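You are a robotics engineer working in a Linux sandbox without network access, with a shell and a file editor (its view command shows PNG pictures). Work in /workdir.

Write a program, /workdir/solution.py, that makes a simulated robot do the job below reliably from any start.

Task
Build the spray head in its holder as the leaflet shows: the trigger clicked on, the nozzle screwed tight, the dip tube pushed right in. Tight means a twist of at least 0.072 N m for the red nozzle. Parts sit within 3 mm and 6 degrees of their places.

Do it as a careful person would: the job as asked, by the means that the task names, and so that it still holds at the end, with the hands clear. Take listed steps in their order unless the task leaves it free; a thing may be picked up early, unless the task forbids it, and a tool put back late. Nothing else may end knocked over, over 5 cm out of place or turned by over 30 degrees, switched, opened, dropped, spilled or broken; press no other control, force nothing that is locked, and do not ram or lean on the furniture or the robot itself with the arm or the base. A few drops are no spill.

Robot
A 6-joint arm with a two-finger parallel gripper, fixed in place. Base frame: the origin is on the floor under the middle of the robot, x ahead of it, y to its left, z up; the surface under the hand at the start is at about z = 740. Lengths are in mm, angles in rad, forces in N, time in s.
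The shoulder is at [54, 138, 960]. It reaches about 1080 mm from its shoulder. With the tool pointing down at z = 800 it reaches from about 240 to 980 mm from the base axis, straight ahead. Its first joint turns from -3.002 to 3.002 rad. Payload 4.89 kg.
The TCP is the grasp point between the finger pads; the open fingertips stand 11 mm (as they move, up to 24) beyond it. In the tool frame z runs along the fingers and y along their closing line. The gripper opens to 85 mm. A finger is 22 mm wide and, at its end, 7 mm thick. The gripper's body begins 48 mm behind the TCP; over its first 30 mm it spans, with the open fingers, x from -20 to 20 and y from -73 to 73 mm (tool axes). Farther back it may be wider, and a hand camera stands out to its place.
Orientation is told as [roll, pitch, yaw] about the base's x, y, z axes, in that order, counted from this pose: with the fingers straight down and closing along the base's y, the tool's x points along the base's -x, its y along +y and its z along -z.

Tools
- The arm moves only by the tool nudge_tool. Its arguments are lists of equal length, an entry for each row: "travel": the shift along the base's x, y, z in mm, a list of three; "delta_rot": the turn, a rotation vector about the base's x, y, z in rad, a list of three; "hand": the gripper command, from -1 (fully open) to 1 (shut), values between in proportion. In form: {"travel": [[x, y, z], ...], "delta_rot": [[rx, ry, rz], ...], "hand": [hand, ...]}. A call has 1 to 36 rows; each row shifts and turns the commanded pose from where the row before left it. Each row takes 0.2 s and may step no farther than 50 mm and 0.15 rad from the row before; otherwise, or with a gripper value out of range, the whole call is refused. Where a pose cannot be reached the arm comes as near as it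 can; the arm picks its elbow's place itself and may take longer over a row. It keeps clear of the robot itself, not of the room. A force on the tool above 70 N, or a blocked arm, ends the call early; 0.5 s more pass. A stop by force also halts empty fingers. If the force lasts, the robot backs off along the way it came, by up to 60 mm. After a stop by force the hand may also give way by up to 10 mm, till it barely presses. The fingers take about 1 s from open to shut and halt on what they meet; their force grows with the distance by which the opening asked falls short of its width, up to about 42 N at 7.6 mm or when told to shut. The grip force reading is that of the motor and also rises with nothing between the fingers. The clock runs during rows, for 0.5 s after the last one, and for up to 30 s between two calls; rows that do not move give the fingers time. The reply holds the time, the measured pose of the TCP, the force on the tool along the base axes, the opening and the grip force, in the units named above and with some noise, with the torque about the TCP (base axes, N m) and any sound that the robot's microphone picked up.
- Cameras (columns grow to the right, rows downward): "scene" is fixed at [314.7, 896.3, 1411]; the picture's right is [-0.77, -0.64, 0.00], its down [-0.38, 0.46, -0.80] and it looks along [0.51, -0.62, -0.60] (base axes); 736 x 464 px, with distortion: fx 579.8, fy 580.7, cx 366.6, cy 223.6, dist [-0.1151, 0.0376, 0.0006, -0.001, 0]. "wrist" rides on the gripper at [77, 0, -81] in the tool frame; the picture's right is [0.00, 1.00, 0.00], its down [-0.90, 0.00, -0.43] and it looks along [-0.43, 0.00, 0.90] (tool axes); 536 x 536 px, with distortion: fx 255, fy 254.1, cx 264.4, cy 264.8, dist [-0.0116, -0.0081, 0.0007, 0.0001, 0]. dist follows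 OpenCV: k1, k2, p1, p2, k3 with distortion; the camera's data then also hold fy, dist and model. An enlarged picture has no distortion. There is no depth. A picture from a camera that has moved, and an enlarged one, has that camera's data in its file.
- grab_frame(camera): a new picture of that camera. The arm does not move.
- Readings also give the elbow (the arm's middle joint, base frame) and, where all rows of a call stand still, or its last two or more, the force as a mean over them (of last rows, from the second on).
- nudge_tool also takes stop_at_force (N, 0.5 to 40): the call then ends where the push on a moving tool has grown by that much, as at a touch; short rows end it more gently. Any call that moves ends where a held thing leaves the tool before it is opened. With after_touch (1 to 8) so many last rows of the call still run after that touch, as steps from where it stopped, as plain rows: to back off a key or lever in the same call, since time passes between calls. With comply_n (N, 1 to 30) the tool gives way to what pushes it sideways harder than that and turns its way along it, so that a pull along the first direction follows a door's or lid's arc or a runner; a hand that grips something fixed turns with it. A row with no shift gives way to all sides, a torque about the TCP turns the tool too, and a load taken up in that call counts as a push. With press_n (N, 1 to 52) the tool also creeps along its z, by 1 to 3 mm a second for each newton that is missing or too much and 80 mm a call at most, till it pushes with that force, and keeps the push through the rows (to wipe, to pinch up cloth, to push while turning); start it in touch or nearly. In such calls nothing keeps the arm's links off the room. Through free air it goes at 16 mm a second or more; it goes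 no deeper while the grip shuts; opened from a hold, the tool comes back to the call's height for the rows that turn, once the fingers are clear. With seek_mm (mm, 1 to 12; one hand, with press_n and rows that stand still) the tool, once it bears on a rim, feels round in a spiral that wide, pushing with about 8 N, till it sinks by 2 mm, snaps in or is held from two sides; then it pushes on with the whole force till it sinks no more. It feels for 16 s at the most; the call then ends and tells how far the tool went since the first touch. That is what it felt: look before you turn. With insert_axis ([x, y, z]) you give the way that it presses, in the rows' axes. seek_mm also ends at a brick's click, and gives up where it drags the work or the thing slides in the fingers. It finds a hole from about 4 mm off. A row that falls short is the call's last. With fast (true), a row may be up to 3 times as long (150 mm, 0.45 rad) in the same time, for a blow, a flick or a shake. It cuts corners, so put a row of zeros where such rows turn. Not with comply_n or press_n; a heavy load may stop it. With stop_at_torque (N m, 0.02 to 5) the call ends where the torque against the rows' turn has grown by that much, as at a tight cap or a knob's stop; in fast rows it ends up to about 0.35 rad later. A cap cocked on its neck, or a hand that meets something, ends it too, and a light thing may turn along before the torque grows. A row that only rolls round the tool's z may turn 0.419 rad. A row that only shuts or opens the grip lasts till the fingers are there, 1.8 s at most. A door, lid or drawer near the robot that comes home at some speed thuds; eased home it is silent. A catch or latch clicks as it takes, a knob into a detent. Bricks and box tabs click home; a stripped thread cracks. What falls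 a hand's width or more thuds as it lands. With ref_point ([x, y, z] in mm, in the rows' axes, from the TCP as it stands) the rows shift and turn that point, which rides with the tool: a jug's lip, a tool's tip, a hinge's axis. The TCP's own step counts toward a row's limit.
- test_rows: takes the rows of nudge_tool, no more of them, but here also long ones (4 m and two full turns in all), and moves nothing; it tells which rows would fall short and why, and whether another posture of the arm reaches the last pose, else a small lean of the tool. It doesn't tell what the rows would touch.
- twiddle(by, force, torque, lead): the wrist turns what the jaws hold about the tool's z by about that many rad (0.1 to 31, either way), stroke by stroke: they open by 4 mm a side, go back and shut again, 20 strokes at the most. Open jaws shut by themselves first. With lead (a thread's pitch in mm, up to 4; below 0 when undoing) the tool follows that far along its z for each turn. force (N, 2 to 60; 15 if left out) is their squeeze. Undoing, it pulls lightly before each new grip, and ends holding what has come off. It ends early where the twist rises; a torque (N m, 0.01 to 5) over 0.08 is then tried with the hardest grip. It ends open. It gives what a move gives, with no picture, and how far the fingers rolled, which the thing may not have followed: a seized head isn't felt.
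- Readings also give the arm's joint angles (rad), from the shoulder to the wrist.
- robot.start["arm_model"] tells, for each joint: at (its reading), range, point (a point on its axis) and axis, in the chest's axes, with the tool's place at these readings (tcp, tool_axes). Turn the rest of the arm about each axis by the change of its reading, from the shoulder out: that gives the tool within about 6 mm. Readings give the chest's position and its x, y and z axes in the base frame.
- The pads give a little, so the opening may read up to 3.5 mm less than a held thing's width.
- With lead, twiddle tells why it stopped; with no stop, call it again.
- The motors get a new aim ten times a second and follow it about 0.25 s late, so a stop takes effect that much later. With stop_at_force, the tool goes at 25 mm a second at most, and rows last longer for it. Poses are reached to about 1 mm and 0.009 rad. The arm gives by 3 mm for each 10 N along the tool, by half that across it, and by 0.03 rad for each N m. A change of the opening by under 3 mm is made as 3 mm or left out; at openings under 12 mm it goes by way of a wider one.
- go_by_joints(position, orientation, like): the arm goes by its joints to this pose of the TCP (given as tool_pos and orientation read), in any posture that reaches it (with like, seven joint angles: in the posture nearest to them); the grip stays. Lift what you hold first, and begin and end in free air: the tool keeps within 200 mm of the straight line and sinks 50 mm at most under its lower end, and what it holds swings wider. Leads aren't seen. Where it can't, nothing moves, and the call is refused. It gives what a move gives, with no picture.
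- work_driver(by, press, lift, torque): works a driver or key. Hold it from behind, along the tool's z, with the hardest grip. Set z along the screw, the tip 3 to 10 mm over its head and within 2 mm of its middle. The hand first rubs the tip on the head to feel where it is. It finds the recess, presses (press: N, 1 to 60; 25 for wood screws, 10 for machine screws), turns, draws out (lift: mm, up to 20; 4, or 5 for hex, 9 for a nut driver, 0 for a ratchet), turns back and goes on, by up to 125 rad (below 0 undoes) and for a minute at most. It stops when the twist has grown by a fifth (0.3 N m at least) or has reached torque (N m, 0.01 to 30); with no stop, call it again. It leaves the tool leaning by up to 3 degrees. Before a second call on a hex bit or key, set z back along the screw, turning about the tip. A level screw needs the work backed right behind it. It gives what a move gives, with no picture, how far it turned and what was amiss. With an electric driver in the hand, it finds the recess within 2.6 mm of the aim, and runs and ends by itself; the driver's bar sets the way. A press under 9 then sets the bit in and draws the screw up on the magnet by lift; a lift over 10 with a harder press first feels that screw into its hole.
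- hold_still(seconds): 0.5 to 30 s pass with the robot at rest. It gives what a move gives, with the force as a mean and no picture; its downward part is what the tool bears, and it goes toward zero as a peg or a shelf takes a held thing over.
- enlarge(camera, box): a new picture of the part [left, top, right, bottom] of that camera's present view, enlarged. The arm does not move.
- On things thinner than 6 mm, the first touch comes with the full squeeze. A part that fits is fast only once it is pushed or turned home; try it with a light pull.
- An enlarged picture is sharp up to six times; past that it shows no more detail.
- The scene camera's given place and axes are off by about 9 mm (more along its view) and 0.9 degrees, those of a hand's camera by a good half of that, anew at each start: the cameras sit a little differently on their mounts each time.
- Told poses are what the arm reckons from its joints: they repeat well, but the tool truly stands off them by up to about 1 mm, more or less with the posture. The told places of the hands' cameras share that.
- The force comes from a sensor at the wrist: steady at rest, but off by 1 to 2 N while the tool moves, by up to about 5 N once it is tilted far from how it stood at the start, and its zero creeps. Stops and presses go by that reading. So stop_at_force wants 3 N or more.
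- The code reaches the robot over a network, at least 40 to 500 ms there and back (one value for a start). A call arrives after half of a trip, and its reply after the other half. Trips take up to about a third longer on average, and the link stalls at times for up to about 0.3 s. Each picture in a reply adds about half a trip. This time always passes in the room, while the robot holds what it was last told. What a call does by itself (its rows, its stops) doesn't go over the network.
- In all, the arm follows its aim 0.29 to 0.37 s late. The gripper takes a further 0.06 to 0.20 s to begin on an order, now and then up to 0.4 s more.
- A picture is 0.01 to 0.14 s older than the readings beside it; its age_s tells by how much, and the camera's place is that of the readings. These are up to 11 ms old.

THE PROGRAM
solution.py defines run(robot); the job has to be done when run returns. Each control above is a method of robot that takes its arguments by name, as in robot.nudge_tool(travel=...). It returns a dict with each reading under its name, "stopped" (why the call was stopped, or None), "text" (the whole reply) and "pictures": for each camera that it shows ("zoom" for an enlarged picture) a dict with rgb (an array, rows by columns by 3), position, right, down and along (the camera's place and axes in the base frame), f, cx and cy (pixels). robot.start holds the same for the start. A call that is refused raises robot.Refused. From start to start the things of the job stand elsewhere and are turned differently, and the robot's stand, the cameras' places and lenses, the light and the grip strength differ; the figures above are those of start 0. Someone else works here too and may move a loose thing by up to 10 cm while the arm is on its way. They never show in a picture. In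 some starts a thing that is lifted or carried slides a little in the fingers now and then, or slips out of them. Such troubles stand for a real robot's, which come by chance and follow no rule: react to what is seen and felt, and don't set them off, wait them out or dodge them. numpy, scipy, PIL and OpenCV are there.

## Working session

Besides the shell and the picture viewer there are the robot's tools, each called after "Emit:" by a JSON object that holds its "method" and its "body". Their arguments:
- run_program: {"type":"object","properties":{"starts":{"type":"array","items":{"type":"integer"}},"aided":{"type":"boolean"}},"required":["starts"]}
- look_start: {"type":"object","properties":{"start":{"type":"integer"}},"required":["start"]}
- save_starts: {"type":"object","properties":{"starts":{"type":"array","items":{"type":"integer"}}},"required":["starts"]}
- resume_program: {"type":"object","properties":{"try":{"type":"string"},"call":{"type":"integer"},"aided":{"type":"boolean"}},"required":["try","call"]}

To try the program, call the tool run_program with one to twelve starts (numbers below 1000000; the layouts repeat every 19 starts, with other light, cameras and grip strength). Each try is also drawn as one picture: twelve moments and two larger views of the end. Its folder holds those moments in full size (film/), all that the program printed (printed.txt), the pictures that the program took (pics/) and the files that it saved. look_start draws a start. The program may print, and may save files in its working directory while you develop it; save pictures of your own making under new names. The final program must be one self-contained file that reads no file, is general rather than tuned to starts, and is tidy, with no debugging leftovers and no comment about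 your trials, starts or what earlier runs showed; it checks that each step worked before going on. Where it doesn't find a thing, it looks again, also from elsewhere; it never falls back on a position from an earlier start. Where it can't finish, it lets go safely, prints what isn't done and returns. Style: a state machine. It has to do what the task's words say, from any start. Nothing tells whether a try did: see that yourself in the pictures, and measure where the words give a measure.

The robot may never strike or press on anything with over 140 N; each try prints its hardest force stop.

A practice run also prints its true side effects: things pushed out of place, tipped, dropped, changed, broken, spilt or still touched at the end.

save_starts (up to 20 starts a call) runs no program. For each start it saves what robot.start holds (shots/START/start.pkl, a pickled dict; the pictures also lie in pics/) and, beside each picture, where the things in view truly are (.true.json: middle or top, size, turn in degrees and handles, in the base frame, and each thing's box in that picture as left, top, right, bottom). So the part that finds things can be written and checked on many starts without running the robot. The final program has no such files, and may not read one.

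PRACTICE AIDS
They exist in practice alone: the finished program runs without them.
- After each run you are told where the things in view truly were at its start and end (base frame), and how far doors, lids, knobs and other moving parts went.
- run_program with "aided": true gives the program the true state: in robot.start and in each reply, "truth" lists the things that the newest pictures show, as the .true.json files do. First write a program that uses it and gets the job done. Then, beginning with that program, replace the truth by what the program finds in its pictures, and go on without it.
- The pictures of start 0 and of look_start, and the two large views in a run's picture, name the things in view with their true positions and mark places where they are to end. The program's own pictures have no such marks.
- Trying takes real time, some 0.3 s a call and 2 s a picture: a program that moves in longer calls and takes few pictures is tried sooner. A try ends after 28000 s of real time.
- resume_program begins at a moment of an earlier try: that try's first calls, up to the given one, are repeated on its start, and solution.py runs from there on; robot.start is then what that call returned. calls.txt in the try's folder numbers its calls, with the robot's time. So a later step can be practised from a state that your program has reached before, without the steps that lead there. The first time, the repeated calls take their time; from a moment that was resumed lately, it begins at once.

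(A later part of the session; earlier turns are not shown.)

```bash
cd /workdir; cat src/c_world.py; cat dev/dbg.py dev/mk.py dev/rep.py dev/ed.py
```

```text
# ---------------------------------------------------------------- finding things by colour

# Redness and greenness (logarithmic), counted from the board's blue.
HUES = [("blue", -0.7, 0), ("board", 0, 0), ("grey", 0.29, 0), ("table", 0.58, 0.04), ("wood", 0.95, 0.08),
        ("orange", 1.5, 0.18), ("red", 1.45, -0.48), ("green", -0.5, 0.55), ("green", 0.05, 0.24)]

UPRIGHT, LYING, UPSIDE_DOWN = (turn(0, pitch, 0) for pitch in (0, np.pi / 2, np.pi))
ON_SIDE = [turn(np.pi / 2, 0, 0), turn(-np.pi / 2, 0, 0)]
ON_BELLY = turn(0, 0.367, 0)

# hues: a thing's colour, and that of its last solid if it differs; stances: how it can rest;
# turns: how many headings are tried; score: the least match of its colour.
Kind = namedtuple("Kind", "hues stances turns is_round score")
KINDS = {
    "holder": Kind(["grey"], [UPRIGHT], 48, False, 0.4),
    "body": Kind(["grey", "green"], [UPRIGHT, turn(0, -np.pi / 2, 0)] + ON_SIDE, 36, False, 0.3),
    "trigger": Kind(["green"], [ON_BELLY, UPRIGHT, turn(0, np.pi + 0.2, 0)] + ON_SIDE, 36, False, 0.3),
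    "tube": Kind(["grey"], [turn(0, np.pi / 2 - 0.026, 0)], 120, True, 0.3),
    "nozzle": Kind(["red"], [UPRIGHT, LYING, UPSIDE_DOWN], 16, True, 0.4),
    "piston": Kind(["blue"], [UPRIGHT, LYING, UPSIDE_DOWN], 16, True, 0.4),
    "pin": Kind(["orange"], [UPRIGHT, LYING], 16, True, 0.35),
    "spring": Kind(["grey"], [UPRIGHT, LYING], 16, True, 0.25),
}
PLAN = np.stack(np.mgrid[150:1300:4, -500:1100:4], -1).astype(float)


def log_colours(rgb):
    return np.log(cv2.GaussianBlur(rgb.astype(np.float32), (0, 0), 0.8) + 4)


def hue_masks(rgb, balance, hues):
    r, g, b = (log_colours(rgb) - balance).transpose(2, 0, 1)
    nearest = np.argmin([(r - b - red) ** 2 + (g - (r + b) / 2 - green) ** 2 for _, red, green in HUES], 0)
    return [np.float32([name == hue for name, _, _ in HUES])[nearest] for hue in hues]


def plan_points(z):
    return np.dstack([PLAN, np.full(PLAN.shape[:2], z)])


def match_plan(plan, patches, z):
    """Where on the plan a pattern of weighted rectangles fits best: pose and score."""
    best = Fit(None, -np.inf)
    for yaw in np.radians(np.arange(-30, 31, 2)):
        local = apply(turn(0, 0, -yaw), np.dstack([*np.mgrid[-360:361:4, -360:361:4], np.zeros((181, 181))]))
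        kernel = sum(weight * (abs(local[..., 0] - np.mean(x)) < np.ptp(x) / 2) * (abs(local[..., 1]) < half)
                     for x, half, weight in patches)
        scores = cv2.filter2D(plan, -1, kernel / kernel.clip(0).sum(), borderType=cv2.BORDER_CONSTANT)
        if scores.max() > best.support:
            best = Fit(placed((*PLAN.reshape(-1, 2)[scores.argmax()], z), yaw), scores.max())
    return best


def board_in_scene(picture):
    """The board's rough pose: the bluest rectangle of its size in the scene camera's picture."""
    points = apply(inv(camera_pose(picture)), plan_points(BOARD_Z).reshape(-1, 3))
    lens = np.array([[picture["f"], 0, picture["cx"]], [0, picture["fy"], picture["cy"]], [0, 0, 1]])
    pixels = cv2.projectPoints(points, np.zeros(3), np.zeros(3), lens, np.array(picture["dist"]))[0]
    logs = cv2.remap(log_colours(picture["rgb"]), pixels.reshape(PLAN.shape).astype(np.float32), None, cv2.INTER_LINEAR)
    seen, blueness = logs.all(2), logs[..., 2] - logs[..., 0]
    plan = seen * np.clip((blueness - np.median(blueness[seen]) - 0.25) * 10, -1, 1)
    return match_plan(plan, [((-134, 134), 309, 1)], BOARD_Z)


def match_silhouette(view, masks, shape, pose, zoom):
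    """Slides a silhouette over the masks (given at this zoom) to where it fits best nearby."""
    middle = apply(pose, shape.middle)
    scale = view.scale(middle) * zoom
    polygons, play = [p * zoom for p in view.outlines(shape, pose)], round(shape.radius * scale)
    gap, rim = play / 20, play / 20 + 3 * scale
    corner = np.floor(np.concatenate(polygons).min(0) - rim - 2)
    size = (np.concatenate(polygons).max(0) + rim + 3 - corner).astype(int)
    inside = paint(np.zeros(size[::-1], np.float32), [p - corner for p in polygons])
    depths = [norm(apply(pose, solid.mean(0)) - view.eye) for solid in shape.solids]
    before = paint(np.zeros_like(inside), [p - corner for p, depth in zip(polygons, depths) if depth < depths[-1]])
    last = paint(np.zeros_like(inside), [polygons[-1] - corner]) * (1 - before)
    ring, scores = grown(inside, rim) - grown(inside, gap), 0
    for mask, area in zip(masks, [inside - last, last] if len(masks) > 1 else [inside]):
        window = cv2.warpAffine(mask, np.c_[np.eye(2), play - corner], (size + 2 * play).tolist())
        scores += cv2.matchTemplate(window, area / inside.sum() - 1.5 * ring / ring.sum(), cv2.TM_CCORR)
    _, score, _, at = cv2.minMaxLoc(scores)
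    found = view.on_level(view.project(middle) + (np.array(at) - play) / zoom, middle[2])
    return Fit(shift(*(found - middle)) @ pose, score)


# ---------------------------------------------------------------- what stands where

class World:
    """The poses of the things, as last seen."""

    def __init__(self, board):
        self.poses = {"board": board}
        self.balance = np.zeros(3)
        self.mirages = []   # places where a closer look did not find a thing
        self.snags = []     # hand poses at which a grip failed
        self.riders = {}

    def put(self, name, pose):
        """Sets a thing's pose, and with it the poses of the parts built on it."""
        self.poses[name] = pose
        for rider, (base, relative) in self.riders.items():
            if base == name:
                self.put(rider, pose @ relative)

    def mount(self, name, base, pose):
        self.riders[name] = base, inv(self.poses[base]) @ pose
        self.put(name, pose)

    def forget(self, name):
        for lost in [name] + (list(self.riders) if name == "holder" else []):
            self.poses.pop(lost, None)

    def middle(self, name):
        return apply(self.poses[name], SHAPES[name].middle)

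    def distance(self, a, b):
        """The gap between two things, seen from above."""
        first, second = (apply(self.poses[name], SHAPES[name].skin[::3])[:, :2] for name in (a, b))
        return cKDTree(first).query(second)[0].min()

    def beyond_board(self, points):
        return (abs(apply(inv(self.poses["board"]), points)[..., :2]) - (135, 310)).max(-1)

    def ground(self, points, overhang=0.0):
        return np.where(self.beyond_board(points) < overhang, BOARD_Z, TABLE_Z)

    def standing(self, name, stance, point):
        """The pose of a thing that rests in this stance with its middle over a point."""
        shape = SHAPES[name]
        pose = shift(point[0], point[1], 0) @ stance @ shift(*-shape.middle)
        return shift(0, 0, self.ground(point, shape.radius / 4) - apply(pose, shape.corners)[:, 2].min()) @ pose

    def grounded(self, view, name, pose):
        """A pose, slid along the line of sight until the thing rests on the board or the table."""
        shape = SHAPES[name]
        middle = apply(pose, shape.middle)
        drop = apply(pose, shape.corners)[:, 2].min() - self.ground(middle, shape.radius / 4)
        return shift(*(view.on_level(view.project(middle), middle[2] - drop) - middle)) @ pose

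    def height(self, name, pose):
        """How far a thing at this pose floats above the board or the table."""
        corners = apply(pose, SHAPES[name].corners)
        return (corners[:, 2] - self.ground(corners)).min()

    def unlikeliness(self, name, pose):
        height = self.height(name, pose)
        return 0.1 * max(0, -height - 1.5) + 0.01 * np.clip(height - 2.5, 0, 5)

    def learn_fixtures(self, views):
        """Takes the colour balance, the board's pose and the leaflet's from pictures of the whole workplace."""
        points = plan_points(BOARD_Z - 4)
        pixels = [view.project(points).astype(np.float32) for view in views]
        nearest = np.argmin([abs(p - view.size / 2).max(-1) for p, view in zip(pixels, views)], 0)
        mosaic = np.choose(nearest[..., None], [cv2.remap(v.rgb, p, None, cv2.INTER_LINEAR) for p, v in zip(pixels, views)])
        seen = mosaic.any(2)
        self.balance = np.median(log_colours(mosaic)[seen & (self.beyond_board(points) < -20)], 0)
        blue, grey = hue_masks(mosaic, self.balance, ["board", "grey"])
        board = match_plan(seen * blue, [((-134, 134), 309, 1)], BOARD_Z)
        if board.support < 0.5:
            raise Setback("the board is not in view")
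        leaflet = match_plan(seen * grey, [((0, 24), 210, 1), ((-24, 0), 210, -1)], TABLE_Z)
        for name, rough in (("board", board), ("leaflet", leaflet)):
            if rough.support > 0.4:
                shots = [(view, SHAPES[name]) for view in views]
                self.poses[name] = locate(shots, rough.pose, (12, 30, 0, 0, 0, 0.06)).pose

    def masks(self, view, name):
        """The pixels of a thing's colours that no other known thing accounts for."""
        hues, scale = KINDS[name].hues, view.scale(view.on_level(view.size / 2, BOARD_Z))
        masks = hue_masks(view.rgb, self.balance, hues)
        grey = cv2.cvtColor(view.rgb, cv2.COLOR_RGB2GRAY)
        around = cv2.medianBlur(grey, 2 * round(min(16 * scale, 100)) + 1)
        if name == "spring":  # it mirrors its surroundings, but is dark between its coils
            masks = [np.maximum(masks[0], np.float32(0.5) * (grey < 0.7 * around))]
        polygons = view.outlines(view.fingers, view.hand)
        for other, pose in self.poses.items():
            alike = "grey" in hues or other in KINDS and set(hues) & set(KINDS[other].hues)
            if other == "leaflet" or alike and other not in (name, "holder"):
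                polygons += view.outlines(SHAPES[other], pose)[other == "board":]
        free = 1 - grown(paint(np.zeros_like(masks[0]), polygons), 2 * scale)
        masks = [mask * free for mask in masks]
        if hues[0] == "grey" and name != "holder" and "holder" in self.poses:  # what lies on it is brighter
            holder = grown(paint(np.zeros_like(grey), view.outlines(SHAPES["holder"], self.poses["holder"])), 2 * scale) > 0
            if holder.any():
                masks[0][holder & (grey < 1.5 * np.minimum(around, 1.3 * np.median(grey[holder])))] = 0
        return masks

    def spot(self, view, name):
        """Rough poses at which the picture's colours look like this thing, the best first."""
        kind, shape = KINDS[name], SHAPES[name]
        scale = view.scale(view.on_level(view.size / 2, BOARD_Z))
        zoom = min(1, max(0.7, 25 / shape.radius) / scale)
        masks = [cv2.warpAffine(cv2.GaussianBlur(mask, (0, 0), 0.4 / zoom), np.eye(2, 3) * zoom,
                                (view.size * zoom).astype(int).tolist()) for mask in self.masks(view, name)]
        thickness = np.ptp(shape.corners, axis=0).min() * scale * zoom
        density = cv2.GaussianBlur(masks[-1], (0, 0), 0.3 * thickness)
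        peaks = (density >= grown(density, thickness)) & (density > kind.score)
        found, tried = [], []
        for peak in cv2.connectedComponentsWithStats(peaks.astype(np.uint8))[3][1:] / zoom:
            point = view.on_level(peak, BOARD_Z + 8)
            if (self.beyond_board(point) > 160 or not view.shows(peak, 5 * scale)
                    or any(norm(point - other) < shape.radius / 2 for other in tried)):
                continue
            tried.append(point)
            for stance in kind.stances:
                turns = 1 if kind.is_round and abs(stance[2, 2]) > 0.9 else kind.turns
                fits = [match_silhouette(view, masks, shape, self.standing(name, turn(0, 0, yaw) @ stance, point), zoom)
                        for yaw in np.arange(turns) * 2 * np.pi / turns]
                found += [Fit(self.grounded(view, name, fit.pose), fit.support) for k, fit in enumerate(fits)
                          if fit.support >= max(fits[k - 1].support, fits[(k + 1) % turns].support, kind.score)]
        return found

    @staticmethod
    def settle(name, views, rough):
        """Fits a thing's edges, from a rough pose, in those pictures that show it."""
        shape = SHAPES[name]
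        shots = [(view, shape) for view in views if view.shows(view.project(apply(rough, shape.corners))).mean() > 0.2]
        if not shots:
            return Fit(rough, 0.0)
        stereo = max(norm(view.eye - shots[0][0].eye) for view, _ in shots) > 50
        depth, tilt = (12, 0.17) if stereo and name in ("trigger", "tube") else (0, 0)
        reach = 3 + shape.radius / 15
        return locate(shots, rough, (reach, reach, depth, tilt, tilt, 2 * np.pi / KINDS[name].turns), 24)

    def examine(self, name, views, point):
        """The fit of a thing near a point in close pictures from several sides, however it may lie."""
        shape, shots = SHAPES[name], [(view, SHAPES[name]) for view in views]
        rough = sorted(self.spot(views[0], name), key=lambda fit: -fit.support)
        rough = [fit.pose for fit in rough if norm(apply(fit.pose, shape.middle) - point) < 20][:3]
        fits = [self.settle(name, views, pose) for pose in rough + [self.poses[name]]]
        if name == "holder":
            return best_fit(fits)
        blobs = [Blob(view, sum(self.masks(view, name)), point) for view in views]
        poses = carve(blobs, shape, point, KINDS[name].is_round)[:5]
        poses += [fit.pose for fit in sorted(fits, key=lambda fit: -fit.support)[:2]]
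        fits = [locate(shots, pose, (2, 2, 3, 0.1, 0.1, 0.1), 8) for pose in poses]
        lengths = np.array([sum(len(view.edges(shape, fit.pose, 450)[0]) for view in views) for fit in fits]) + 1
        rated = [(fit.support - 0.35) * length / lengths.mean() - self.unlikeliness(name, fit.pose)
                 - 0.7 * np.mean([blob.misfit(apply(fit.pose, shape.landmarks)) for blob in blobs])
                 for fit, length in zip(fits, lengths)]
        dbg('  examine', [f"{r:.2f}({f.support:.2f}/{f.pose[2, 2]:.1f}/{self.height(name, f.pose):.0f})" for r, f in zip(rated, fits)])  #DBG
        best = fits[np.argmax(rated)]
        return Fit(self.levelled(name, shots, best.pose), best.support)

    def scan(self, views, names):
        """Looks for these things, and forgets those that have gone from where the pictures show."""
        for name in names:
            rough = sorted((fit for view in views for fit in self.spot(view, name)),
                           key=lambda fit: self.doubt(name, fit.pose) - fit.support)[:5]
            fits = [self.settle(name, views, fit.pose) for fit in rough]
            least = 0.35 if "grey" in KINDS[name].hues else 0.15
            rated = [(fit.support + first.support - self.doubt(name, fit.pose), k)
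                     for k, (fit, first) in enumerate(zip(fits, rough)) if fit.support > least]
            dbg('  scan', name, [f"{a.support:.2f}+{b.support:.2f}@{apply(b.pose, SHAPES[name].middle)[:2].round()}" for a, b in zip(rough, fits)], tr(name))  #DBG
            if rated:
                self.put(name, fits[max(rated)[1]].pose)
            elif name in self.poses:
                corners = apply(self.poses[name], SHAPES[name].corners)
                if any(view.shows(view.project(corners)).all() for view in views):
                    self.forget(name)

    def doubt(self, name, pose):
        """Grows with each time that a closer look found no such thing at this place."""
        middle = apply(pose, SHAPES[name].middle)
        return sum(0.3 for other, point in self.mirages if other == name and norm((middle - point)[:2]) < 20)

    def recheck(self, view, name):
        """Makes sure that a thing is still in its place, or looks for it in the same picture."""
        pose, shape = self.poses[name], SHAPES[name]
        inside = paint(np.zeros(view.size[::-1], np.float32), view.outlines(shape, pose))
        if (sum(self.masks(view, name)) * inside).sum() < 0.9 * KINDS[name].score * inside.sum() \
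                or self.settle(name, [view], pose).support < 0.55:
            self.scan([view], [name])

    def presence(self, shots, name, pose):
        """How surely these shots show a thing at this pose, by its colour and by its edges: from 0 to 1."""
        colours, edges = [], []
        for view, shape in shots:
            skin = apply(pose, shape.skin)
            u, v = view.project(skin[view.sees(skin)]).round().astype(int).T
            colours += list(sum(hue_masks(view.rgb, self.balance, KINDS[name].hues))[v, u])
            _, pixels, normals = view.edges(shape, pose, 300)
            u, v = pixels.round().astype(int).T
            edges += list(view.edge_strength(2)[direction_bins(normals), v, u] / 255)
        return min(sum(values) / max(len(values), 20) for values in (colours, edges))

    def levelled(self, name, shots, pose):
        """A pose, put exactly into the stance that it is close to."""
        for stance in KINDS[name].stances if name not in ("trigger", "tube") else []:
            if KINDS[name].is_round:
                target = unit(pose[:3, 2] * (1, 1, 0) + 1e-9) if stance is LYING else stance[:3, 2]
                now = pose[:3, 2]
            else:
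                target, now = UP, pose[:3, :3] @ stance[2, :3]
            if angle_between(now, target) < (0.17 if name == "spring" else 0.06):
                pose = nudged(pose, apply(pose, SHAPES[name].middle), np.r_[0, 0, 0, np.cross(now, target)])
                return refine(shots, pose, np.array((2, 2, 2, 0, 0, 0.05))).pose
        return pose


# ---- development helpers
import pickle as _pickle, time as _time, os as _os
np.set_printoptions(precision=2, suppress=True, linewidth=170)
_G = dict(n=0, truth={}, robot=None, k=0)
def dbg(*a):
    if _G['robot'] and not _G.get('file'): _G['file'] = open('debug.txt', 'w', buffering=1)
    print(f"[{_G['n']}]", *[round(float(x), 3) if isinstance(x, (float, np.floating)) else x for x in a], file=_G.get('file'))
def dtrace(e):
    if not isinstance(e, Setback):
        import traceback
        dbg('EXCEPTION', traceback.format_exc()); print('EXCEPTION', repr(e))
def pp(T):
    return f"{T[:3,3]} x->{np.degrees(heading(T[:3,0])):.1f} z{np.array2string(T[:3,2],precision=3)}"
def tr(name):
    t = _G['truth'].get(name)
    return '' if t is None else f"TRUE {t['centre']} yaw {t['yaw']} tilt {t['tilt']}"
def dov(tag, views, items):
    ims = []
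    for v in views:
        im = np.ascontiguousarray(v.rgb).copy()
        for shape, pose in items:
            for u, w in v.edges(shape, pose, 300)[1]:
                im[int(round(w)), int(round(u))] = (255, 255, 0)
        ims.append(im)
    _G['k'] += 1
    cv2.imwrite(f"ov{_G['k']:03d}_{_G['n']}_{tag}.jpg", np.hstack(ims)[..., ::-1], [1, 92])
class _Rec:
    def __init__(s, robot):
        s._r = robot; s.start = robot.start; s.Refused = robot.Refused; s.log = [('start', {}, s._plain(robot.start))]
    def _plain(s, r):
        d = {k: v for k, v in r.items() if k != 'pictures'}
        d['pictures'] = {c: {k: v for k, v in p.items() if k != 'rgb'} for c, p in r.get('pictures', {}).items()}
        for t in r.get('truth') or []: _G['truth'][t['name'].split()[-1]] = t
        return d
    def __getattr__(s, name):
        def call(**k):
            r = getattr(s._r, name)(**k); _G['n'] += 1
            s.log.append((name, k, s._plain(r)))
            if r.get('stopped'): dbg('  stopped:', r['stopped'])
            for line in r['text'].splitlines():
                if 'sound' in line or 'hear' in line: dbg('  TEXT', line)
            return r
        return call
    def save(s):
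        _pickle.dump(s.log, open('log.pkl', 'wb'))

_KLASSES = {}
def _plainify(x):
    if isinstance(x, tuple) and hasattr(x, '_fields'): return ('__nt__', type(x).__name__, [_plainify(v) for v in x])
    if type(x).__name__ in ('Arm', 'World'): return ('__ob__', type(x).__name__, {k: _plainify(v) for k, v in x.__dict__.items() if k not in ('robot', 'reading')})
    if isinstance(x, list): return [_plainify(v) for v in x]
    if isinstance(x, dict): return {k: _plainify(v) for k, v in x.items()}
    return x
def _revive(x):
    if isinstance(x, tuple) and len(x) == 3 and isinstance(x[0], str) and x[0] == '__nt__': return globals()[x[1]](*[_revive(v) for v in x[2]])
    if isinstance(x, tuple) and len(x) == 3 and isinstance(x[0], str) and x[0] == '__ob__':
        o = object.__new__(globals()[x[1]]); o.__dict__.update({k: _revive(v) for k, v in x[2].items()}); return o
    if isinstance(x, list): return [_revive(v) for v in x]
    if isinstance(x, dict): return {k: _revive(v) for k, v in x.items()}
    return x
_STATES = {}
def dstate(job, state):
    dbg('STATE', state.__name__, job.step.part if job.step else '', f"t={job.arm.reading['time']:.0f}", f"cpu={_time.process_time():.0f}")
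    reading = {k: v for k, v in job.arm.reading.items() if k not in ('pictures', 'truth')}
    _STATES[_G['n']] = _STATES.get(_G['n']) or _pickle.dumps((state.__name__, _plainify({k: v for k, v in job.__dict__.items() if k != 'resumed'}), reading))
RESUME = None
def run(robot):
    robot = _G['robot'] = _Rec(robot)
    try:
        if RESUME:
            import base64
            _G['n'] = RESUME[0]
            name, data, reading = _pickle.loads(base64.b64decode(RESUME[1]))
            job = object.__new__(Job); job.__dict__.update(_revive(data))
            job.arm.robot = robot; job.arm.reading = reading; job.arm.__dict__.setdefault("clicks", 0)
            job.resumed = getattr(job, RESUME[2] or name)
        else:
            job = Job(robot)
        job.run()
    finally:
        robot.save(); _pickle.dump(_STATES, open('states.pkl', 'wb'))
#!/usr/bin/env python3
"""mk.py [-x extra.py] [RUN CALL [state]]: builds solution.py"""
import sys,glob,pickle,base64
a=sys.argv[1:]; extra=[]
while a and a[0]=='-x': extra.append(a[1]); a=a[2:]
src=''.join(open(f).read() for f in sorted(glob.glob('/workdir/src/*.py'))+['/workdir/dev/dbg.py']+extra)
if a:
    S=pickle.load(open(glob.glob(f'/workdir/runs/{a[0]}*/states.pkl')[0],'rb'))
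    src+=f"\nRESUME = ({int(a[1])}, {base64.b64encode(S[int(a[1])])!r}, {a[2] if len(a)>2 else None!r})\n"
open('/workdir/solution.py','w').write(src); compile(src,'s','exec')
#!/usr/bin/env python3
import sys,glob,re,pickle,os,numpy as np
for d in sorted(sum([glob.glob(f'/workdir/runs/{a}*') for a in sys.argv[1:]],[]),key=lambda d:(d.split('/')[-1][:3],int(d.split('start')[-1]))):
    txt=open(d+('/debug.txt' if os.path.exists(d+'/debug.txt') else '/printed.txt')).read(); pr=open(d+'/printed.txt').read().strip().splitlines() or ['']; s=int(d.split('start')[-1])
    lines=txt.strip().splitlines()
    st=re.findall(r'\[(\d+)\] STATE (\w+) (\w*) t=(\d+)',txt)
    print('==',os.path.basename(d),'layout',s%19,'calls',st[-1][0] if st else '','t',st[-1][3] if st else '','| put_downs',[x[2] for x in st if x[1]=='put_down'],'|',[l for l in pr if l.startswith(('done','not done','EXC'))] or pr[-1][:100])
    last=''
    for l in lines:
        m=re.match(r'\[(\d+)\]',l)
        if m: last=m[1]
        if re.match(r'(\[\d+\] )?(setback|HOOK)',l): print('    ',l[:150])
        if re.search('thud|crack',l) : print('    ',l[:150])
    try:
        L=pickle.load(open(d+'/log.pkl','rb')); T={}
        for x in L:
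            for t in x[2].get('truth') or []: T[t['name'].split()[-1]]=t
        h=T['holder']; a=np.radians(h['yaw']); R=np.array([[np.cos(a),np.sin(a),0],[-np.sin(a),np.cos(a),0],[0,0,1]])
        want=dict(body=(-52.2,0,37),spring=(-53.2,0,28),piston=(-53.2,0,47),trigger=(-44.5,0,62),pin=(-77.2,0,69),nozzle=(-77.2,0,72),tube=(48.3,0,17))
        print('     off:',' '.join(f"{k}{(R@(np.array(T[k]['centre'])-h['centre'])-v).round().astype(int)}".replace('  ',' ') for k,v in want.items() if k in T))
    except Exception as e: pass
def sub(f,a,b,n=1):
    f={'a':'src/a_geom.py','b':'src/b_fit.py','c':'src/c_world.py','d':'src/d_arm.py','e':'src/e_plan.py','f':'src/f_job.py'}.get(f,f)
    s=open(f).read(); assert s.count(a)>=1,(f,a)
    assert n!=1 or s.count(a)==1,('ambiguous',f,a)
    open(f,'w').write(s.replace(a,b))
```

```bash
cd /workdir; cat src/a_geom.py
```

```text
"""Builds the spray head in its holder, step by step as the leaflet shows.

Parts are found by colour and then located by fitting their outlines to enlarged
pictures of the wrist camera. A state machine (Job) picks, fits and checks one
part after the other. Lengths are in mm, poses are 4 x 4 matrices in the base frame.
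"""
from collections import namedtuple
from copy import copy
from itertools import product

import cv2
import numpy as np
from numpy.linalg import inv, norm
from scipy.spatial import ConvexHull, cKDTree
from scipy.spatial.transform import Rotation

UP = np.array([0.0, 0.0, 1.0])
TABLE_Z = 740.0
BOARD_Z = TABLE_Z + 8.7


class Setback(Exception):
    """A step did not go as planned; the state machine looks again and retries."""


# ---------------------------------------------------------------- geometry

def shift(*offset):
    T = np.eye(4)
    T[:3, 3] = offset
    return T


def turn(*rotvec):
    T = np.eye(4)
    T[:3, :3] = cv2.Rodrigues(np.array(rotvec, float))[0]
    return T


def apply(T, points):
    return np.asarray(points, float) @ T[:3, :3].T + T[:3, 3]


def rotvec(T):
    return Rotation.from_matrix(T[:3, :3]).as_rotvec()


def unit(v):
    return v / norm(v, axis=-1, keepdims=True)


def wrap(angle):
    return (angle + np.pi) % (2 * np.pi) - np.pi


def heading(v):
    return np.arctan2(v[1], v[0])


def angle_between(a, b):
    return np.arccos(np.clip(unit(a) @ unit(b), -1, 1))


def placed(point, yaw=0.0, pitch=0.0):
    return shift(*point) @ turn(0, 0, yaw) @ turn(0, pitch, 0)


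def raised(pose, height):
    return shift(0, 0, height) @ pose


def backed(hand, distance):
    return hand @ shift(0, 0, -distance)


def hand_at(point, yaw=0.0, lean=0.0):
    """Hand pose. The camera looks along yaw; with lean > 0 the fingers point that way too."""
    return placed(point, yaw, np.pi - lean)


# ---------------------------------------------------------------- shapes

def block(x, y, z, bevel=0.0):
    """Corner points of a box, with rounded edges if bevel is given."""
    rounding = unit(np.array([(1, 0, 0), (0, 1, 0), (0, 0, 1), (1, 1, 0), (1, 0, 1), (0, 1, 1.0)])) - 1
    return np.unique([np.array([cx, cy, cz]) + bevel * r * (sx, sy, sz)
                      for sx, cx in zip((-1, 1), sorted(x))
                      for sy, cy in zip((-1, 1), sorted(y))
                      for sz, cz in zip((-1, 1), sorted(z)) for r in rounding], axis=0)


def lathe(profile, frame=np.eye(4), sides=40):
    """Points of a round solid about the frame's z, from (radius, height) pairs."""
    a = np.arange(sides) * 2 * np.pi / sides
    return apply(frame, np.concatenate([np.c_[r * np.cos(a), r * np.sin(a), 0 * a + z] for r, z in profile]))


def prism(outline, y):
    return np.array([(x, side, z) for x, z in outline for side in y], float)


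class Shape:
    """A union of convex solids, with rings (the rims of bores) drawn on it.

    The ends (balls: middle, radius) of a long thing count more in a fit, for only they tell where it lies lengthwise.
    """

    def __init__(self, solids, rings=(), ends=()):
        edges, self.planes, skin = [], [], []
        for points in solids:
            hull = ConvexHull(points)
            normals = hull.equations[:, :3]
            for face, (corners, neighbours) in enumerate(zip(hull.simplices, hull.neighbors)):
                for k, other in enumerate(neighbours):
                    if other > face and normals[face] @ normals[other] < 0.99999:
                        edges.append((points[corners[k - 1]], points[corners[k - 2]], normals[face], normals[other]))
            self.planes.append(np.unique(hull.equations.round(4), axis=0))
            skin += [self._cover(points[corners]) for corners in hull.simplices]
        for radius, frame in rings:
            ring = lathe([(radius, 0)], frame)
            edges += [(a, b, frame[:3, 2], frame[:3, 2]) for a, b in zip(ring, np.roll(ring, 1, 0))]
        self.a, self.b, self.left, self.right = np.array(edges).transpose(1, 0, 2)
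        fold = (self.left * self.right).sum(1)
        self.sharp = (fold < np.cos(np.radians(38))) | (fold > 0.999999)
        self.solids, self.rings, self.ends = solids, rings, list(ends)
        self.corners = np.concatenate(solids)
        self.middle = (self.corners.min(0) + self.corners.max(0)) / 2
        self.radius = norm(self.corners - self.middle, axis=1).max()
        skin = np.concatenate(skin)
        cell = np.clip(self.radius / 40, 1.5, 3)
        self.skin = skin[np.unique(np.round(skin / cell), axis=0, return_index=True)[1]]
        self.landmarks, gaps = np.zeros((70, 3)), np.full(len(self.skin), np.inf)
        for landmark in self.landmarks:  # each as far as can be from those before
            landmark[:] = self.skin[gaps.argmax()]
            gaps = np.minimum(gaps, norm(self.skin - landmark, axis=1))

    @staticmethod
    def _cover(triangle):
        n = int(min(60, norm(triangle - np.roll(triangle, 1, 0), axis=1).max() / 2 + 1))
        i, j = np.triu_indices(n + 1)
        return np.c_[i, j - i, n - j] @ triangle / n

    def hides(self, points, eye, margin=-0.12):
        """Which of the points this shape hides from the eye (all in the shape's frame)."""
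        hidden = np.zeros(len(points), bool)
        for planes in self.planes:
            rate = (eye - points) @ planes[:, :3].T
            meet = (margin - points @ planes[:, :3].T - planes[:, 3]) / np.where(rate == 0, 1e-12, rate)
            hidden |= np.where(rate < 0, meet, 0).max(1, initial=0) < np.where(rate >= 0, meet, 1).min(1, initial=1)
        for radius, frame in self.rings:  # what lies in a bore shows through its mouth
            inner, outer = apply(inv(frame), points), apply(inv(frame), eye)
            mouth = inner + (outer - inner) * inner[:, 2:] / (inner[:, 2:] - outer[2])
            hidden &= (inner[:, 2] * outer[2] > 0) | (norm([inner[:, :2], mouth[:, :2]], axis=2).max(0) > radius - 0.3)
        return hidden

    def edges(self, eye, step):
        """Points, step apart, on the edges seen from the eye, and the edges' directions."""
        left = ((eye - self.a) * self.left).sum(1) > 0
        right = ((eye - self.a) * self.right).sum(1) > 0
        shown = (left != right) | (left & right & self.sharp)
        a, along = self.a[shown], (self.b - self.a)[shown]
        length = norm(np.cross(along, unit(eye - a)), axis=1)
        ends = np.cumsum(length)
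        marks = np.arange(step / 2, length.sum(), step)
        k = np.searchsorted(ends, marks)
        points = a[k] + along[k] * (1 - (ends[k] - marks) / length[k])[:, None]
        seen = ~self.hides(points, eye)
        return points[seen], unit(along[k])[seen]


def mirrored(points):
    return [points, points * (1, -1, 1)]


def tip_reach(width):
    """How far the fingertips stand beyond the TCP at this opening."""
    return np.sqrt(57.15 ** 2 - (width / 2 - 6.1) ** 2) - 33.3


def pads(width):
    tip, arc = tip_reach(width), np.linspace(0, np.pi / 2, 7)
    outline = [(side * (6.1 + 4.9 * np.cos(a)), tip - 4.9 + 4.9 * np.sin(a)) for side in (-1, 1) for a in arc]
    outline += [(-11, tip - 37.4), (11, tip - 37.4)]
    half = width / 2
    return Shape(mirrored(prism(outline, (half, half + 1.56))) + mirrored(prism(outline, (half + 1.56, half + 6.55))))


def hand_boxes(shut, opened):
    """The room that the hand takes between two openings, as rows of x, |y| and z ranges in its own frame."""
    inner, outer, tip, back = shut / 2, opened / 2, max(tip_reach(shut), tip_reach(opened)), tip_reach(opened)
    return np.array([
        (-11, 11, inner, outer + 6.6, back - 37, tip),          # pads
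        (-8, 8, inner, outer + 10, back - 37, tip - 4),         # their backs
        (-8, 8, inner, outer + 14, back - 37, tip - 11),
        (-14.5, 14.5, inner, outer + 39, back - 58, tip - 37),  # finger joints
        (-20, 20, inner, 60, -48, tip - 52),                    # links
        (-20, 20, 0, 74, -100, -48),                            # palm
        (-42, 42, 0, 44, -200, -98),                            # flange
        (-56, -30, 0, 18, -123, -83),                           # plug
        (35, 100, 0, 22, -130, -84)])                           # camera


def box_gap(points, boxes):
    """How near points in the hand's frame come to its boxes, up to 15 mm."""
    points = np.c_[points[:, 0], abs(points[:, 1]), points[:, 2]]
    low, high = boxes[:, ::2], boxes[:, 1::2]
    points = points[((points > low.min(0) - 15) & (points < high.max(0) + 15)).all(1)][:, None]
    return norm(np.maximum(low - points, points - high).clip(0), axis=2).min(initial=15)


def fingers(width):
    """The fingers as far as the wrist camera sees them."""
    return Shape([solid for box in hand_boxes(width, width)[:4] for solid in mirrored(block(*box.reshape(3, 2)))])


# Places in the pump body's frame: z runs up the barrel, x toward the collar.
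BARREL_TOP = shift(0, 0, 72)
CYLINDER_TOP = shift(24, 0, 44)
COLLAR = shift(42, 0, 16.5) @ turn(0, np.pi / 2, 0)

SHAPES = {
    "board": Shape(
        [block((-134, 134), (-309, 309), (-0.1, 0)), block((10, 40), (-270, -157), (0, 7.5)),
         block((-90, -60), (157, 163), (0, 20.6))]
        + [block(x, (y - 4, y + 4), (0, top)) for y in (-130, -230)
           for x, top in (((-100, -60), 11.8), ((-88.5, -71.5), 16.5))]),
    "leaflet": Shape([prism([(0, 0), (135, 265), (192, 0)], (-210, 210))]),
    "holder": Shape(
        [block((-105, 105), (-40, 40), (0, 8), 1.3), block((-98.8, -7), (-26.2, 26.2), (5, 24), 1.3),
         block((-98.8, -91.5), (-18.2, 18.2), (22, 34), 1), block((70, 80), (-12, 12), (6, 37.5))]
        + mirrored(block((-91.5, -43), (12.5, 18.2), (22, 34), 1))
        + mirrored(block((-32.7, -12.4), (17.1, 22.1), (22, 34), 1))
        + mirrored(block((-12.4, -7), (8, 22.1), (22, 34), 1))
        + mirrored(prism([(12, 36), (12, 45.8), (8, 45.8), (3.5, 40.5), (3.5, 36)], (70, 80))[:, [1, 0, 2]])),
    "body": Shape(
        [lathe([(7.5, 43), (7.5, 72)]), lathe([(10.8, -27), (10.8, 0)], CYLINDER_TOP),
         np.r_[block((-14, 8.2), (-12, 12), (2, 35), 1.5), block((-10.2, 8.2), (-12, 12), (35, 44.3), 1.5)],
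         block((-14, 42), (-12, 12), (0, 18), 2), lathe([(16.45, 0), (16.45, 22)], COLLAR)],
        [(5.25, BARREL_TOP), (8.9, CYLINDER_TOP)]),
    "spring": Shape([lathe([(5.6, 0), (5.6, 13.6)])], [(4.3, turn(np.pi, 0, 0)), (4.3, shift(0, 0, 13.6))]),
    "piston": Shape([lathe([(7.6, 0), (7.6, 18)]), lathe([(4, 17), (4, 22.6), (3, 23.6)])]),
    "trigger": Shape(
        mirrored(block((-18.5, 1), (8, 11.6), (0, 13.2), 0.7))
        + [block((0, 3), (-11.55, 11.55), (2, 17.3), 0.7),
           prism([(1, 17.2), (27.7, 17.6), (28.1, 12.3), (1, 12)], (-7.5, 7.5)),
           prism([(27.7, 17.6), (45.6, 22.4), (47.3, 17.4), (28.1, 12.3)], (-7.5, 7.5)),
           prism([(45.6, 22.4), (60.1, 30), (60.5, 26.4), (47.3, 17.4)], (-7.5, 7.5))]),
    "pin": Shape([lathe([(3.2, 0), (4, 0.9), (4, 19.1), (3.2, 20)])]),
    "nozzle": Shape([lathe([(10.5, 0), (10.5, 19.2), (9, 22)])], [(8.2, turn(np.pi, 0, 0))]),
    "tube": Shape([lathe([(3, 0), (3, 130)]), lathe([(4, 127), (6.45, 131), (6.45, 150), (5.2, 152)])],
                  ends=[((0, 0, 1), 7), ((0, 0, 139), 16)]),
}
```

```bash
cd /workdir; cat src/b_fit.py; cat dev/t_plan.py dev/ds.py
```

```text
# ---------------------------------------------------------------- pictures and outline fitting

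CAMERA_ON_HAND = shift(77, 0, -80.6) @ turn(0, -np.arcsin(0.4302), 0) @ turn(0, 0, np.pi / 2)
Fit = namedtuple("Fit", "pose support")


def camera_pose(picture):
    u, _, vt = np.linalg.svd(np.array([picture["right"], picture["down"], picture["along"]]).T)
    T = shift(*picture["position"])
    T[:3, :3] = u @ vt
    return T


def paint(canvas, polygons):
    for polygon in polygons:
        cv2.fillConvexPoly(canvas, np.round(polygon * 16).astype(np.int32), 1, shift=4)
    return canvas


def grown(mask, pixels):
    size = 2 * round(pixels) + 1
    return cv2.dilate(mask, cv2.getStructuringElement(cv2.MORPH_ELLIPSE, (size, size)))


class View:
    """An enlarged picture of the wrist camera, which sits at mount in the hand's frame."""

    def __init__(self, picture, mount, width):
        self.hand = camera_pose(picture) @ inv(CAMERA_ON_HAND)
        self.camera = self.hand @ mount
        self.eye = self.camera[:3, 3]
        self.rgb = np.asarray(picture["rgb"])
        self.f, self.centre = picture["f"], np.array([picture["cx"], picture["cy"]])
        self.size = np.array(self.rgb.shape[1::-1])
        self.tones = cv2.GaussianBlur(np.sqrt(self.rgb.astype(np.float32) + 4), (0, 0), 0.9)
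        self.fingers = fingers(width)
        self.blockers = [(self.fingers, self.hand)]
        self.focus = None
        self.strengths = {}

    def in_frame(self, frame):
        """The same picture, with this frame in place of the base frame."""
        view, back = copy(self), inv(frame)
        view.hand, view.camera, view.eye = back @ self.hand, back @ self.camera, apply(back, self.eye)
        view.blockers = [(shape, back @ pose) for shape, pose in self.blockers]
        return view

    def project(self, points):
        q = (np.asarray(points) - self.eye) @ self.camera[:3, :3]
        return self.centre + self.f * q[..., :2] / np.maximum(q[..., 2:], 1)

    def shows(self, pixels, border=3):
        return ((pixels > border) & (pixels < self.size - 1 - border)).all(-1)

    def sees(self, points):
        """Which points are in the picture with none of the blockers in front of them."""
        seen = self.shows(self.project(points))
        for other, where in self.blockers:
            seen[seen] = ~other.hides(apply(inv(where), points[seen]), apply(inv(where), self.eye), 0.15)
        return seen

    def on_level(self, pixels, z):
        """The points at height z that these pixels show."""
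        flat = (np.asarray(pixels, float) - self.centre) / self.f
        rays = flat @ self.camera[:3, :2].T + self.camera[:3, 2]
        return self.eye + rays * (z - self.eye[2]) / rays[..., 2:]

    def scale(self, point):
        """Pixels per mm at a point."""
        return self.f / ((point - self.eye) @ self.camera[:3, 2])

    def outlines(self, shape, pose):
        """The solids of a shape as polygons in the picture."""
        return [cv2.convexHull(self.project(apply(pose, solid)).clip(-2e4, 2e4).astype(np.float32))[:, 0]
                for solid in shape.solids]

    def edges(self, shape, pose, count):
        """About count visible edge points of a shape (within the focus): places, pixels and normals in the picture."""
        samples = []
        for middle, radius in [self.focus] if self.focus else [(shape.middle, shape.radius)] + shape.ends:
            step = max(14 * radius / count, 3 / self.scale(apply(pose, middle)))
            points, along = shape.edges(apply(inv(pose), self.eye), step)
            samples.append(np.c_[points, along][norm(points - middle, axis=1) <= radius])
        samples = np.concatenate(samples)
        points, along = apply(pose, samples[:, :3]), samples[:, 3:] @ pose[:3, :3].T
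        pixels, keep = self.project(points), self.sees(points)
        normals = unit(self.project(points + 0.01 * along) - pixels + 1e-9)[:, ::-1] * (1, -1)
        return points[keep], pixels[keep], normals[keep]

    def edge_strength(self, blur):
        """Edge strength (0 to 255) for each of eight directions, spread over blur pixels."""
        if blur in self.strengths:
            return self.strengths[blur]
        smooth = cv2.GaussianBlur(self.tones, (0, 0), max(0.5, blur / 2))
        gx, gy = (cv2.Sobel(smooth, -1, *order, scale=max(1, blur / 2) / 4) for order in ((1, 0), (0, 1)))
        xx, xy, yy = (gx * gx).sum(2), (gx * gy).sum(2), (gy * gy).sum(2)
        maps = []
        for a in np.arange(8) * np.pi / 8:
            c, s = np.float32([np.cos(a), np.sin(a)])
            across, lengthwise = c * c * xx + 2 * c * s * xy + s * s * yy, s * s * xx - 2 * c * s * xy + c * c * yy
            g = np.sqrt(np.maximum(across - 2 * lengthwise, 0))
            maps.append(np.uint8(cv2.GaussianBlur(255 * g / (g + 0.35), (0, 0), max(0.5, blur / 3))))
        self.strengths[blur] = np.array(maps)
        return self.strengths[blur]

    def nearest_edges(self, pixels, normals, reach):
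        """For each pixel: the offset along its normal to the likeliest edge, and that edge's weight."""
        steps = np.arange(-reach - 1.5, reach + 1.6, 0.5)
        profile = 0
        for side in (-1.5, 0, 1.5):
            line = (pixels + side * normals[:, ::-1] * (1, -1))[:, None] + steps[:, None] * normals[:, None]
            profile = profile + cv2.remap(self.tones, line.astype(np.float32), None, cv2.INTER_CUBIC,
                                          borderMode=cv2.BORDER_REPLICATE) / 3
        slope = norm(profile[:, 2:] - profile[:, :-2], axis=2)
        before, here, after, steps = slope[:, :-2], slope[:, 1:-1], slope[:, 2:], steps[2:-2]
        peak = (here >= before) & (here > after)
        best = np.where(peak, np.minimum(here, 0.8) * np.exp(-0.5 * (steps / (0.6 * reach)) ** 2), 0).argmax(1)
        before, here, after, peak = (m[np.arange(len(best)), best] for m in (before, here, after, peak))
        offset = steps[best] + peak * 0.25 * (before - after) / np.minimum(before - 2 * here + after, -1e-6)
        return offset, peak * np.clip((here - 0.07) / 0.25, 0, 1)


def direction_bins(normals):
    return np.round(np.arctan2(normals[:, 1], normals[:, 0]) * 8 / np.pi).astype(int) % 8


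def nudged(pose, pivot, change):
    return shift(*(pivot + change[:3])) @ turn(*change[3:]) @ shift(*-pivot) @ pose


def pixel_motion(view, points, pivot):
    """How the pixels of points move with each of the six pose changes: (n, 2, 6)."""
    moves = [np.broadcast_to(axis, points.shape) for axis in np.eye(3)]
    moves += [np.cross(axis, points - pivot) for axis in np.eye(3)]
    return np.stack([view.project(points + 1e-3 * m) - view.project(points) for m in moves], -1) * 1e3


def search(shots, pose, spread, rounds=3):
    """The pose, within about spread (three shifts, three turns), whose edges match the pictures best."""
    spread, random = np.array(spread, float), np.random.default_rng(0)
    for _ in range(rounds):
        pivot = apply(pose, shots[0][1].middle)
        changes = np.r_[np.zeros((1, 6)), random.uniform(-1, 1, (3000, 6)) * spread]
        scores = np.zeros(len(changes))
        for view, shape in shots:
            points, pixels, normals = view.edges(shape, pose, 160)
            if len(points) == 0:
                continue
            maps = view.edge_strength(int(np.clip(spread[:3].max() * view.scale(pivot) / 6 + 0.5, 1, 10)))
            moved = np.round(pixels[..., None] + pixel_motion(view, points, pivot) @ changes.T).astype(int)
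            u, v = moved[:, 0].clip(0, view.size[0] - 1), moved[:, 1].clip(0, view.size[1] - 1)
            scores += maps[direction_bins(normals)[:, None], v, u].sum(0)
        pose = nudged(pose, pivot, changes[scores.argmax()])
        spread = spread * 0.4
    return pose


def refine(shots, pose, spread, reaches=(7, 5, 3, 2.5), count=450):
    """Least-squares fit of the edges, held to the first pose by spread; support is the share that match."""
    stiffness = np.diag(1 / np.maximum(spread, 1e-5) ** 2) * 30
    total, support = np.zeros(6), 0.0
    for reach in reaches:
        pivot, rows = apply(pose, shots[0][1].middle), []
        for view, shape in shots:
            points, pixels, normals = view.edges(shape, pose, count)
            if len(points):
                slopes = (pixel_motion(view, points, pivot) * normals[..., None]).sum(1)
                rows.append(np.c_[(slopes, *view.nearest_edges(pixels, normals, reach))])
        if not rows:
            return Fit(pose, 0.0)
        rows = np.concatenate(rows)
        slopes, offsets, weights, change = rows[:, :6], rows[:, 6], rows[:, 7], np.zeros(6)
        for width in np.array([0.8, 0.5, 0.4, 0.3, 0.3, 0.3]) * reach:
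            robust = weights / (1 + ((offsets - slopes @ change) / width) ** 2)
            change = np.linalg.solve(slopes.T * robust @ slopes + stiffness,
                                     slopes.T * robust @ offsets - stiffness @ total)
        pose, total = nudged(pose, pivot, change), total + change
        support = np.mean(np.minimum(2 * weights, 1) * (abs(offsets - slopes @ change) < 1.5))
    return Fit(pose, support)


def locate(shots, pose, spread, lengthwise=0):
    """Search, then refine. shots are (view, shape) pairs that share the pose.

    A long thing is also tried farther along itself, by up to lengthwise.
    """
    fit = refine(shots, search(shots, pose, spread), np.array(spread, float))
    if not (lengthwise and shots[0][1].ends):
        return fit
    slid = best_fit(refine(shots, fit.pose @ shift(0, 0, along), np.zeros(6), (3,), 150)
                    for along in range(-lengthwise, lengthwise + 1, 2))
    return best_fit([fit, locate(shots, slid.pose, np.minimum(spread, (2, 2, 2, 0.03, 0.03, 0.02)))])


def best_fit(fits):
    return max(fits, key=lambda fit: fit.support)


class Blob:
    """The patch of a mask that lies nearest to a point's place in a picture."""

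    COMPASS = np.array([np.cos(np.arange(8) * np.pi / 4), np.sin(np.arange(8) * np.pi / 4)])

    def __init__(self, view, mask, point):
        self.view, self.scale = view, view.scale(point)
        solid = 1 - grown(np.uint8(mask < 0.6), 0.25 * self.scale)
        solid = 1 - grown(1 - grown(solid, 2 * self.scale), 1.6 * self.scale)
        self.outside = np.sqrt(cv2.distanceTransform(1 - solid, cv2.DIST_L2, 3) / self.scale + 1) - 1
        self.outside[[0, -1]] = self.outside[:, [0, -1]] = 1
        count, labels, stats, middles = cv2.connectedComponentsWithStats(solid)
        weights = stats[:, 4] / (norm(middles - view.project(point), axis=1) + 10 * self.scale) ** 2
        pixels = np.argwhere(labels == 1 + weights[1:].argmax())[:, ::-1] if count > 1 else view.size[None] / 2
        self.extents = (pixels @ self.COMPASS).max(0)

    def misfit(self, points):
        """How far sets of points stick out of the mask, and how much of the patch they leave unfilled."""
        pixels = self.view.project(points)
        u, v = np.moveaxis(pixels.clip(0, self.view.size - 1).astype(int), -1, 0)
        unfilled = (self.extents - (pixels @ self.COMPASS).max(-2)).clip(0) / self.scale
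        return self.outside[v, u].mean(-1) + 0.25 * (np.sqrt(unfilled + 1) - 1).mean(-1)


def carve(blobs, shape, point, is_round):
    """Poses near a point, in any attitude, at which a shape matches the blobs; the best first, and no two alike."""
    random, skin = np.random.default_rng(0), shape.landmarks - shape.middle

    def misfit(middles, turns):
        points = middles[:, None] + skin @ turns.transpose(0, 2, 1)
        return sum(blob.misfit(points) for blob in blobs) + 0.05 * (TABLE_Z - points[..., 2].min(1)).clip(0)

    middles = point + random.uniform(-1, 1, (4000, 3)) * (8 + shape.radius / 4)
    turns = Rotation.from_quat(random.normal(size=(4000, 4))).as_matrix()
    best = np.argsort(misfit(middles, turns))[:40]
    for spread in 0.4 * 0.84 ** np.arange(20):
        changes = random.normal(0, spread, (1200, 6)) * random.random((1200, 1)) * (np.arange(1200) % 30 > 0)[:, None]
        middles = middles[best].repeat(30, 0) + changes[:, :3] * (10 + shape.radius / 2)
        turns = Rotation.from_rotvec(changes[:, 3:]).as_matrix() @ turns[best].repeat(30, 0)
        misfits = misfit(middles, turns)
        best = misfits.reshape(40, 30).argmin(1) + 30 * np.arange(40)
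    poses, axes = [], slice(2 * is_round, 3)
    for k in best[np.argsort(misfits[best])]:
        pose = np.r_[np.c_[turns[k], middles[k] - turns[k] @ shape.middle], [(0, 0, 0, 1)]]
        if all(norm((pose - other)[:3, axes]) > 0.4 or norm(apply(pose - other, shape.middle)) > 5 for other in poses):
            poses.append(pose)
    return poses
import sys,time; sys.path.insert(0,'/workdir/dev')
from ds import *
globals().update(ns)
for k,v in GRASPS.items(): print(k,len(v),sum(g.fits for g in v))
def mkjob(world,built):
    job=object.__new__(Job); job.world=world; world.__dict__.setdefault('snags',[]); job.built=list(built); job.held=None; job.slack=0; job.detours=0
    return job
def chain(job,name):
    out=[]
    for _ in range(4):
        t0=time.time()
        try: nxt=job.plan()
        except Setback as e: out.append(f'FAIL {e} {time.time()-t0:.1f}s'); break
        if nxt==job.shove:
            a,b=Space(job.world,name).shove(name); out.append(f"shove {(b-a)[:2,3].round()} z{a[2,3]-tip_reach(0):.1f} {time.time()-t0:.1f}s")
            job.world.put(name,shift(*0.8*(b-a)[:3,3])@job.world.poses[name]); continue
        k=[g is job.hold.grasp for g in GRASPS[name]].index(True)
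        h=job.hold.pose@job.hold.grasp.hand
        out.append(f"{'SEAT' if job.for_seat else 'down'} g{k} m{job.hold.merit:.1f}/{job.place.merit:.1f} lean{np.arccos(min(1,-h[2,2])):.2f} {time.time()-t0:.1f}s")
        if job.for_seat: break
        p=job.place.pose
        if name=='trigger': p=job.world.standing(name,turn(0,0,heading(p[:3,0]))@ON_BELLY,apply(p,SHAPES[name].middle))
        job.world.put(name,p)
    return ' > '.join(out)
if __name__=='__main__':
  ns['dbg']=lambda *a:None
  for f in files(*sys.argv[1:]):
    name,w,views,wide,t,b=case(f)
    if name=='holder' or name not in w.poses: continue
    job=mkjob(w,b)
    t0=time.time(); point=views[0].on_level(views[0].size/2,apply(w.poses[name],SHAPES[name].middle)[2])
    fit=w.examine(name,[job.shot(v,name)[0] for v in views],point); t1=time.time()
    w.put(name,fit.pose)
    print(os.path.basename(f)[:-4],'%.2f'%fit.support,'err',(w.middle(name)-t['centre']).round(1),'tilt %.0f/%d'%(np.degrees(np.arccos(fit.pose[2,2].clip(-1,1))),t['tilt']),'%.1fs'%(t1-t0),'|',chain(job,name),flush=True)
import sys,glob,pickle,os,cv2,numpy as np
sys.path.insert(0,'/workdir/dev')
from ld2 import *
ns=full()
def case(f):
    D=pickle.load(open(f,'rb')); views=[]
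    for p,w in D['pics']:
        p=dict(p); p['rgb']=cv2.imdecode(p['rgb'],1); views.append(ns['View'](p,D['mount'],w))
    world=ns['_revive'](D['world'])
    return D['name'],world,views[:3],views[3],D['truth'],D['built']
def files(*pats): return sorted(sum([glob.glob(f'/workdir/data/{p}') for p in pats],[]))
def sheet(tiles,c,out='/tmp/a.jpg',k=1):
    tiles=list(tiles)
    while len(tiles)%c: tiles.append(np.zeros_like(tiles[0]))
    S=np.vstack([np.hstack(tiles[i:i+c]) for i in range(0,len(tiles),c)])
    cv2.imwrite(out,cv2.resize(S,None,fx=k,fy=k,interpolation=cv2.INTER_AREA),[1,90])
```

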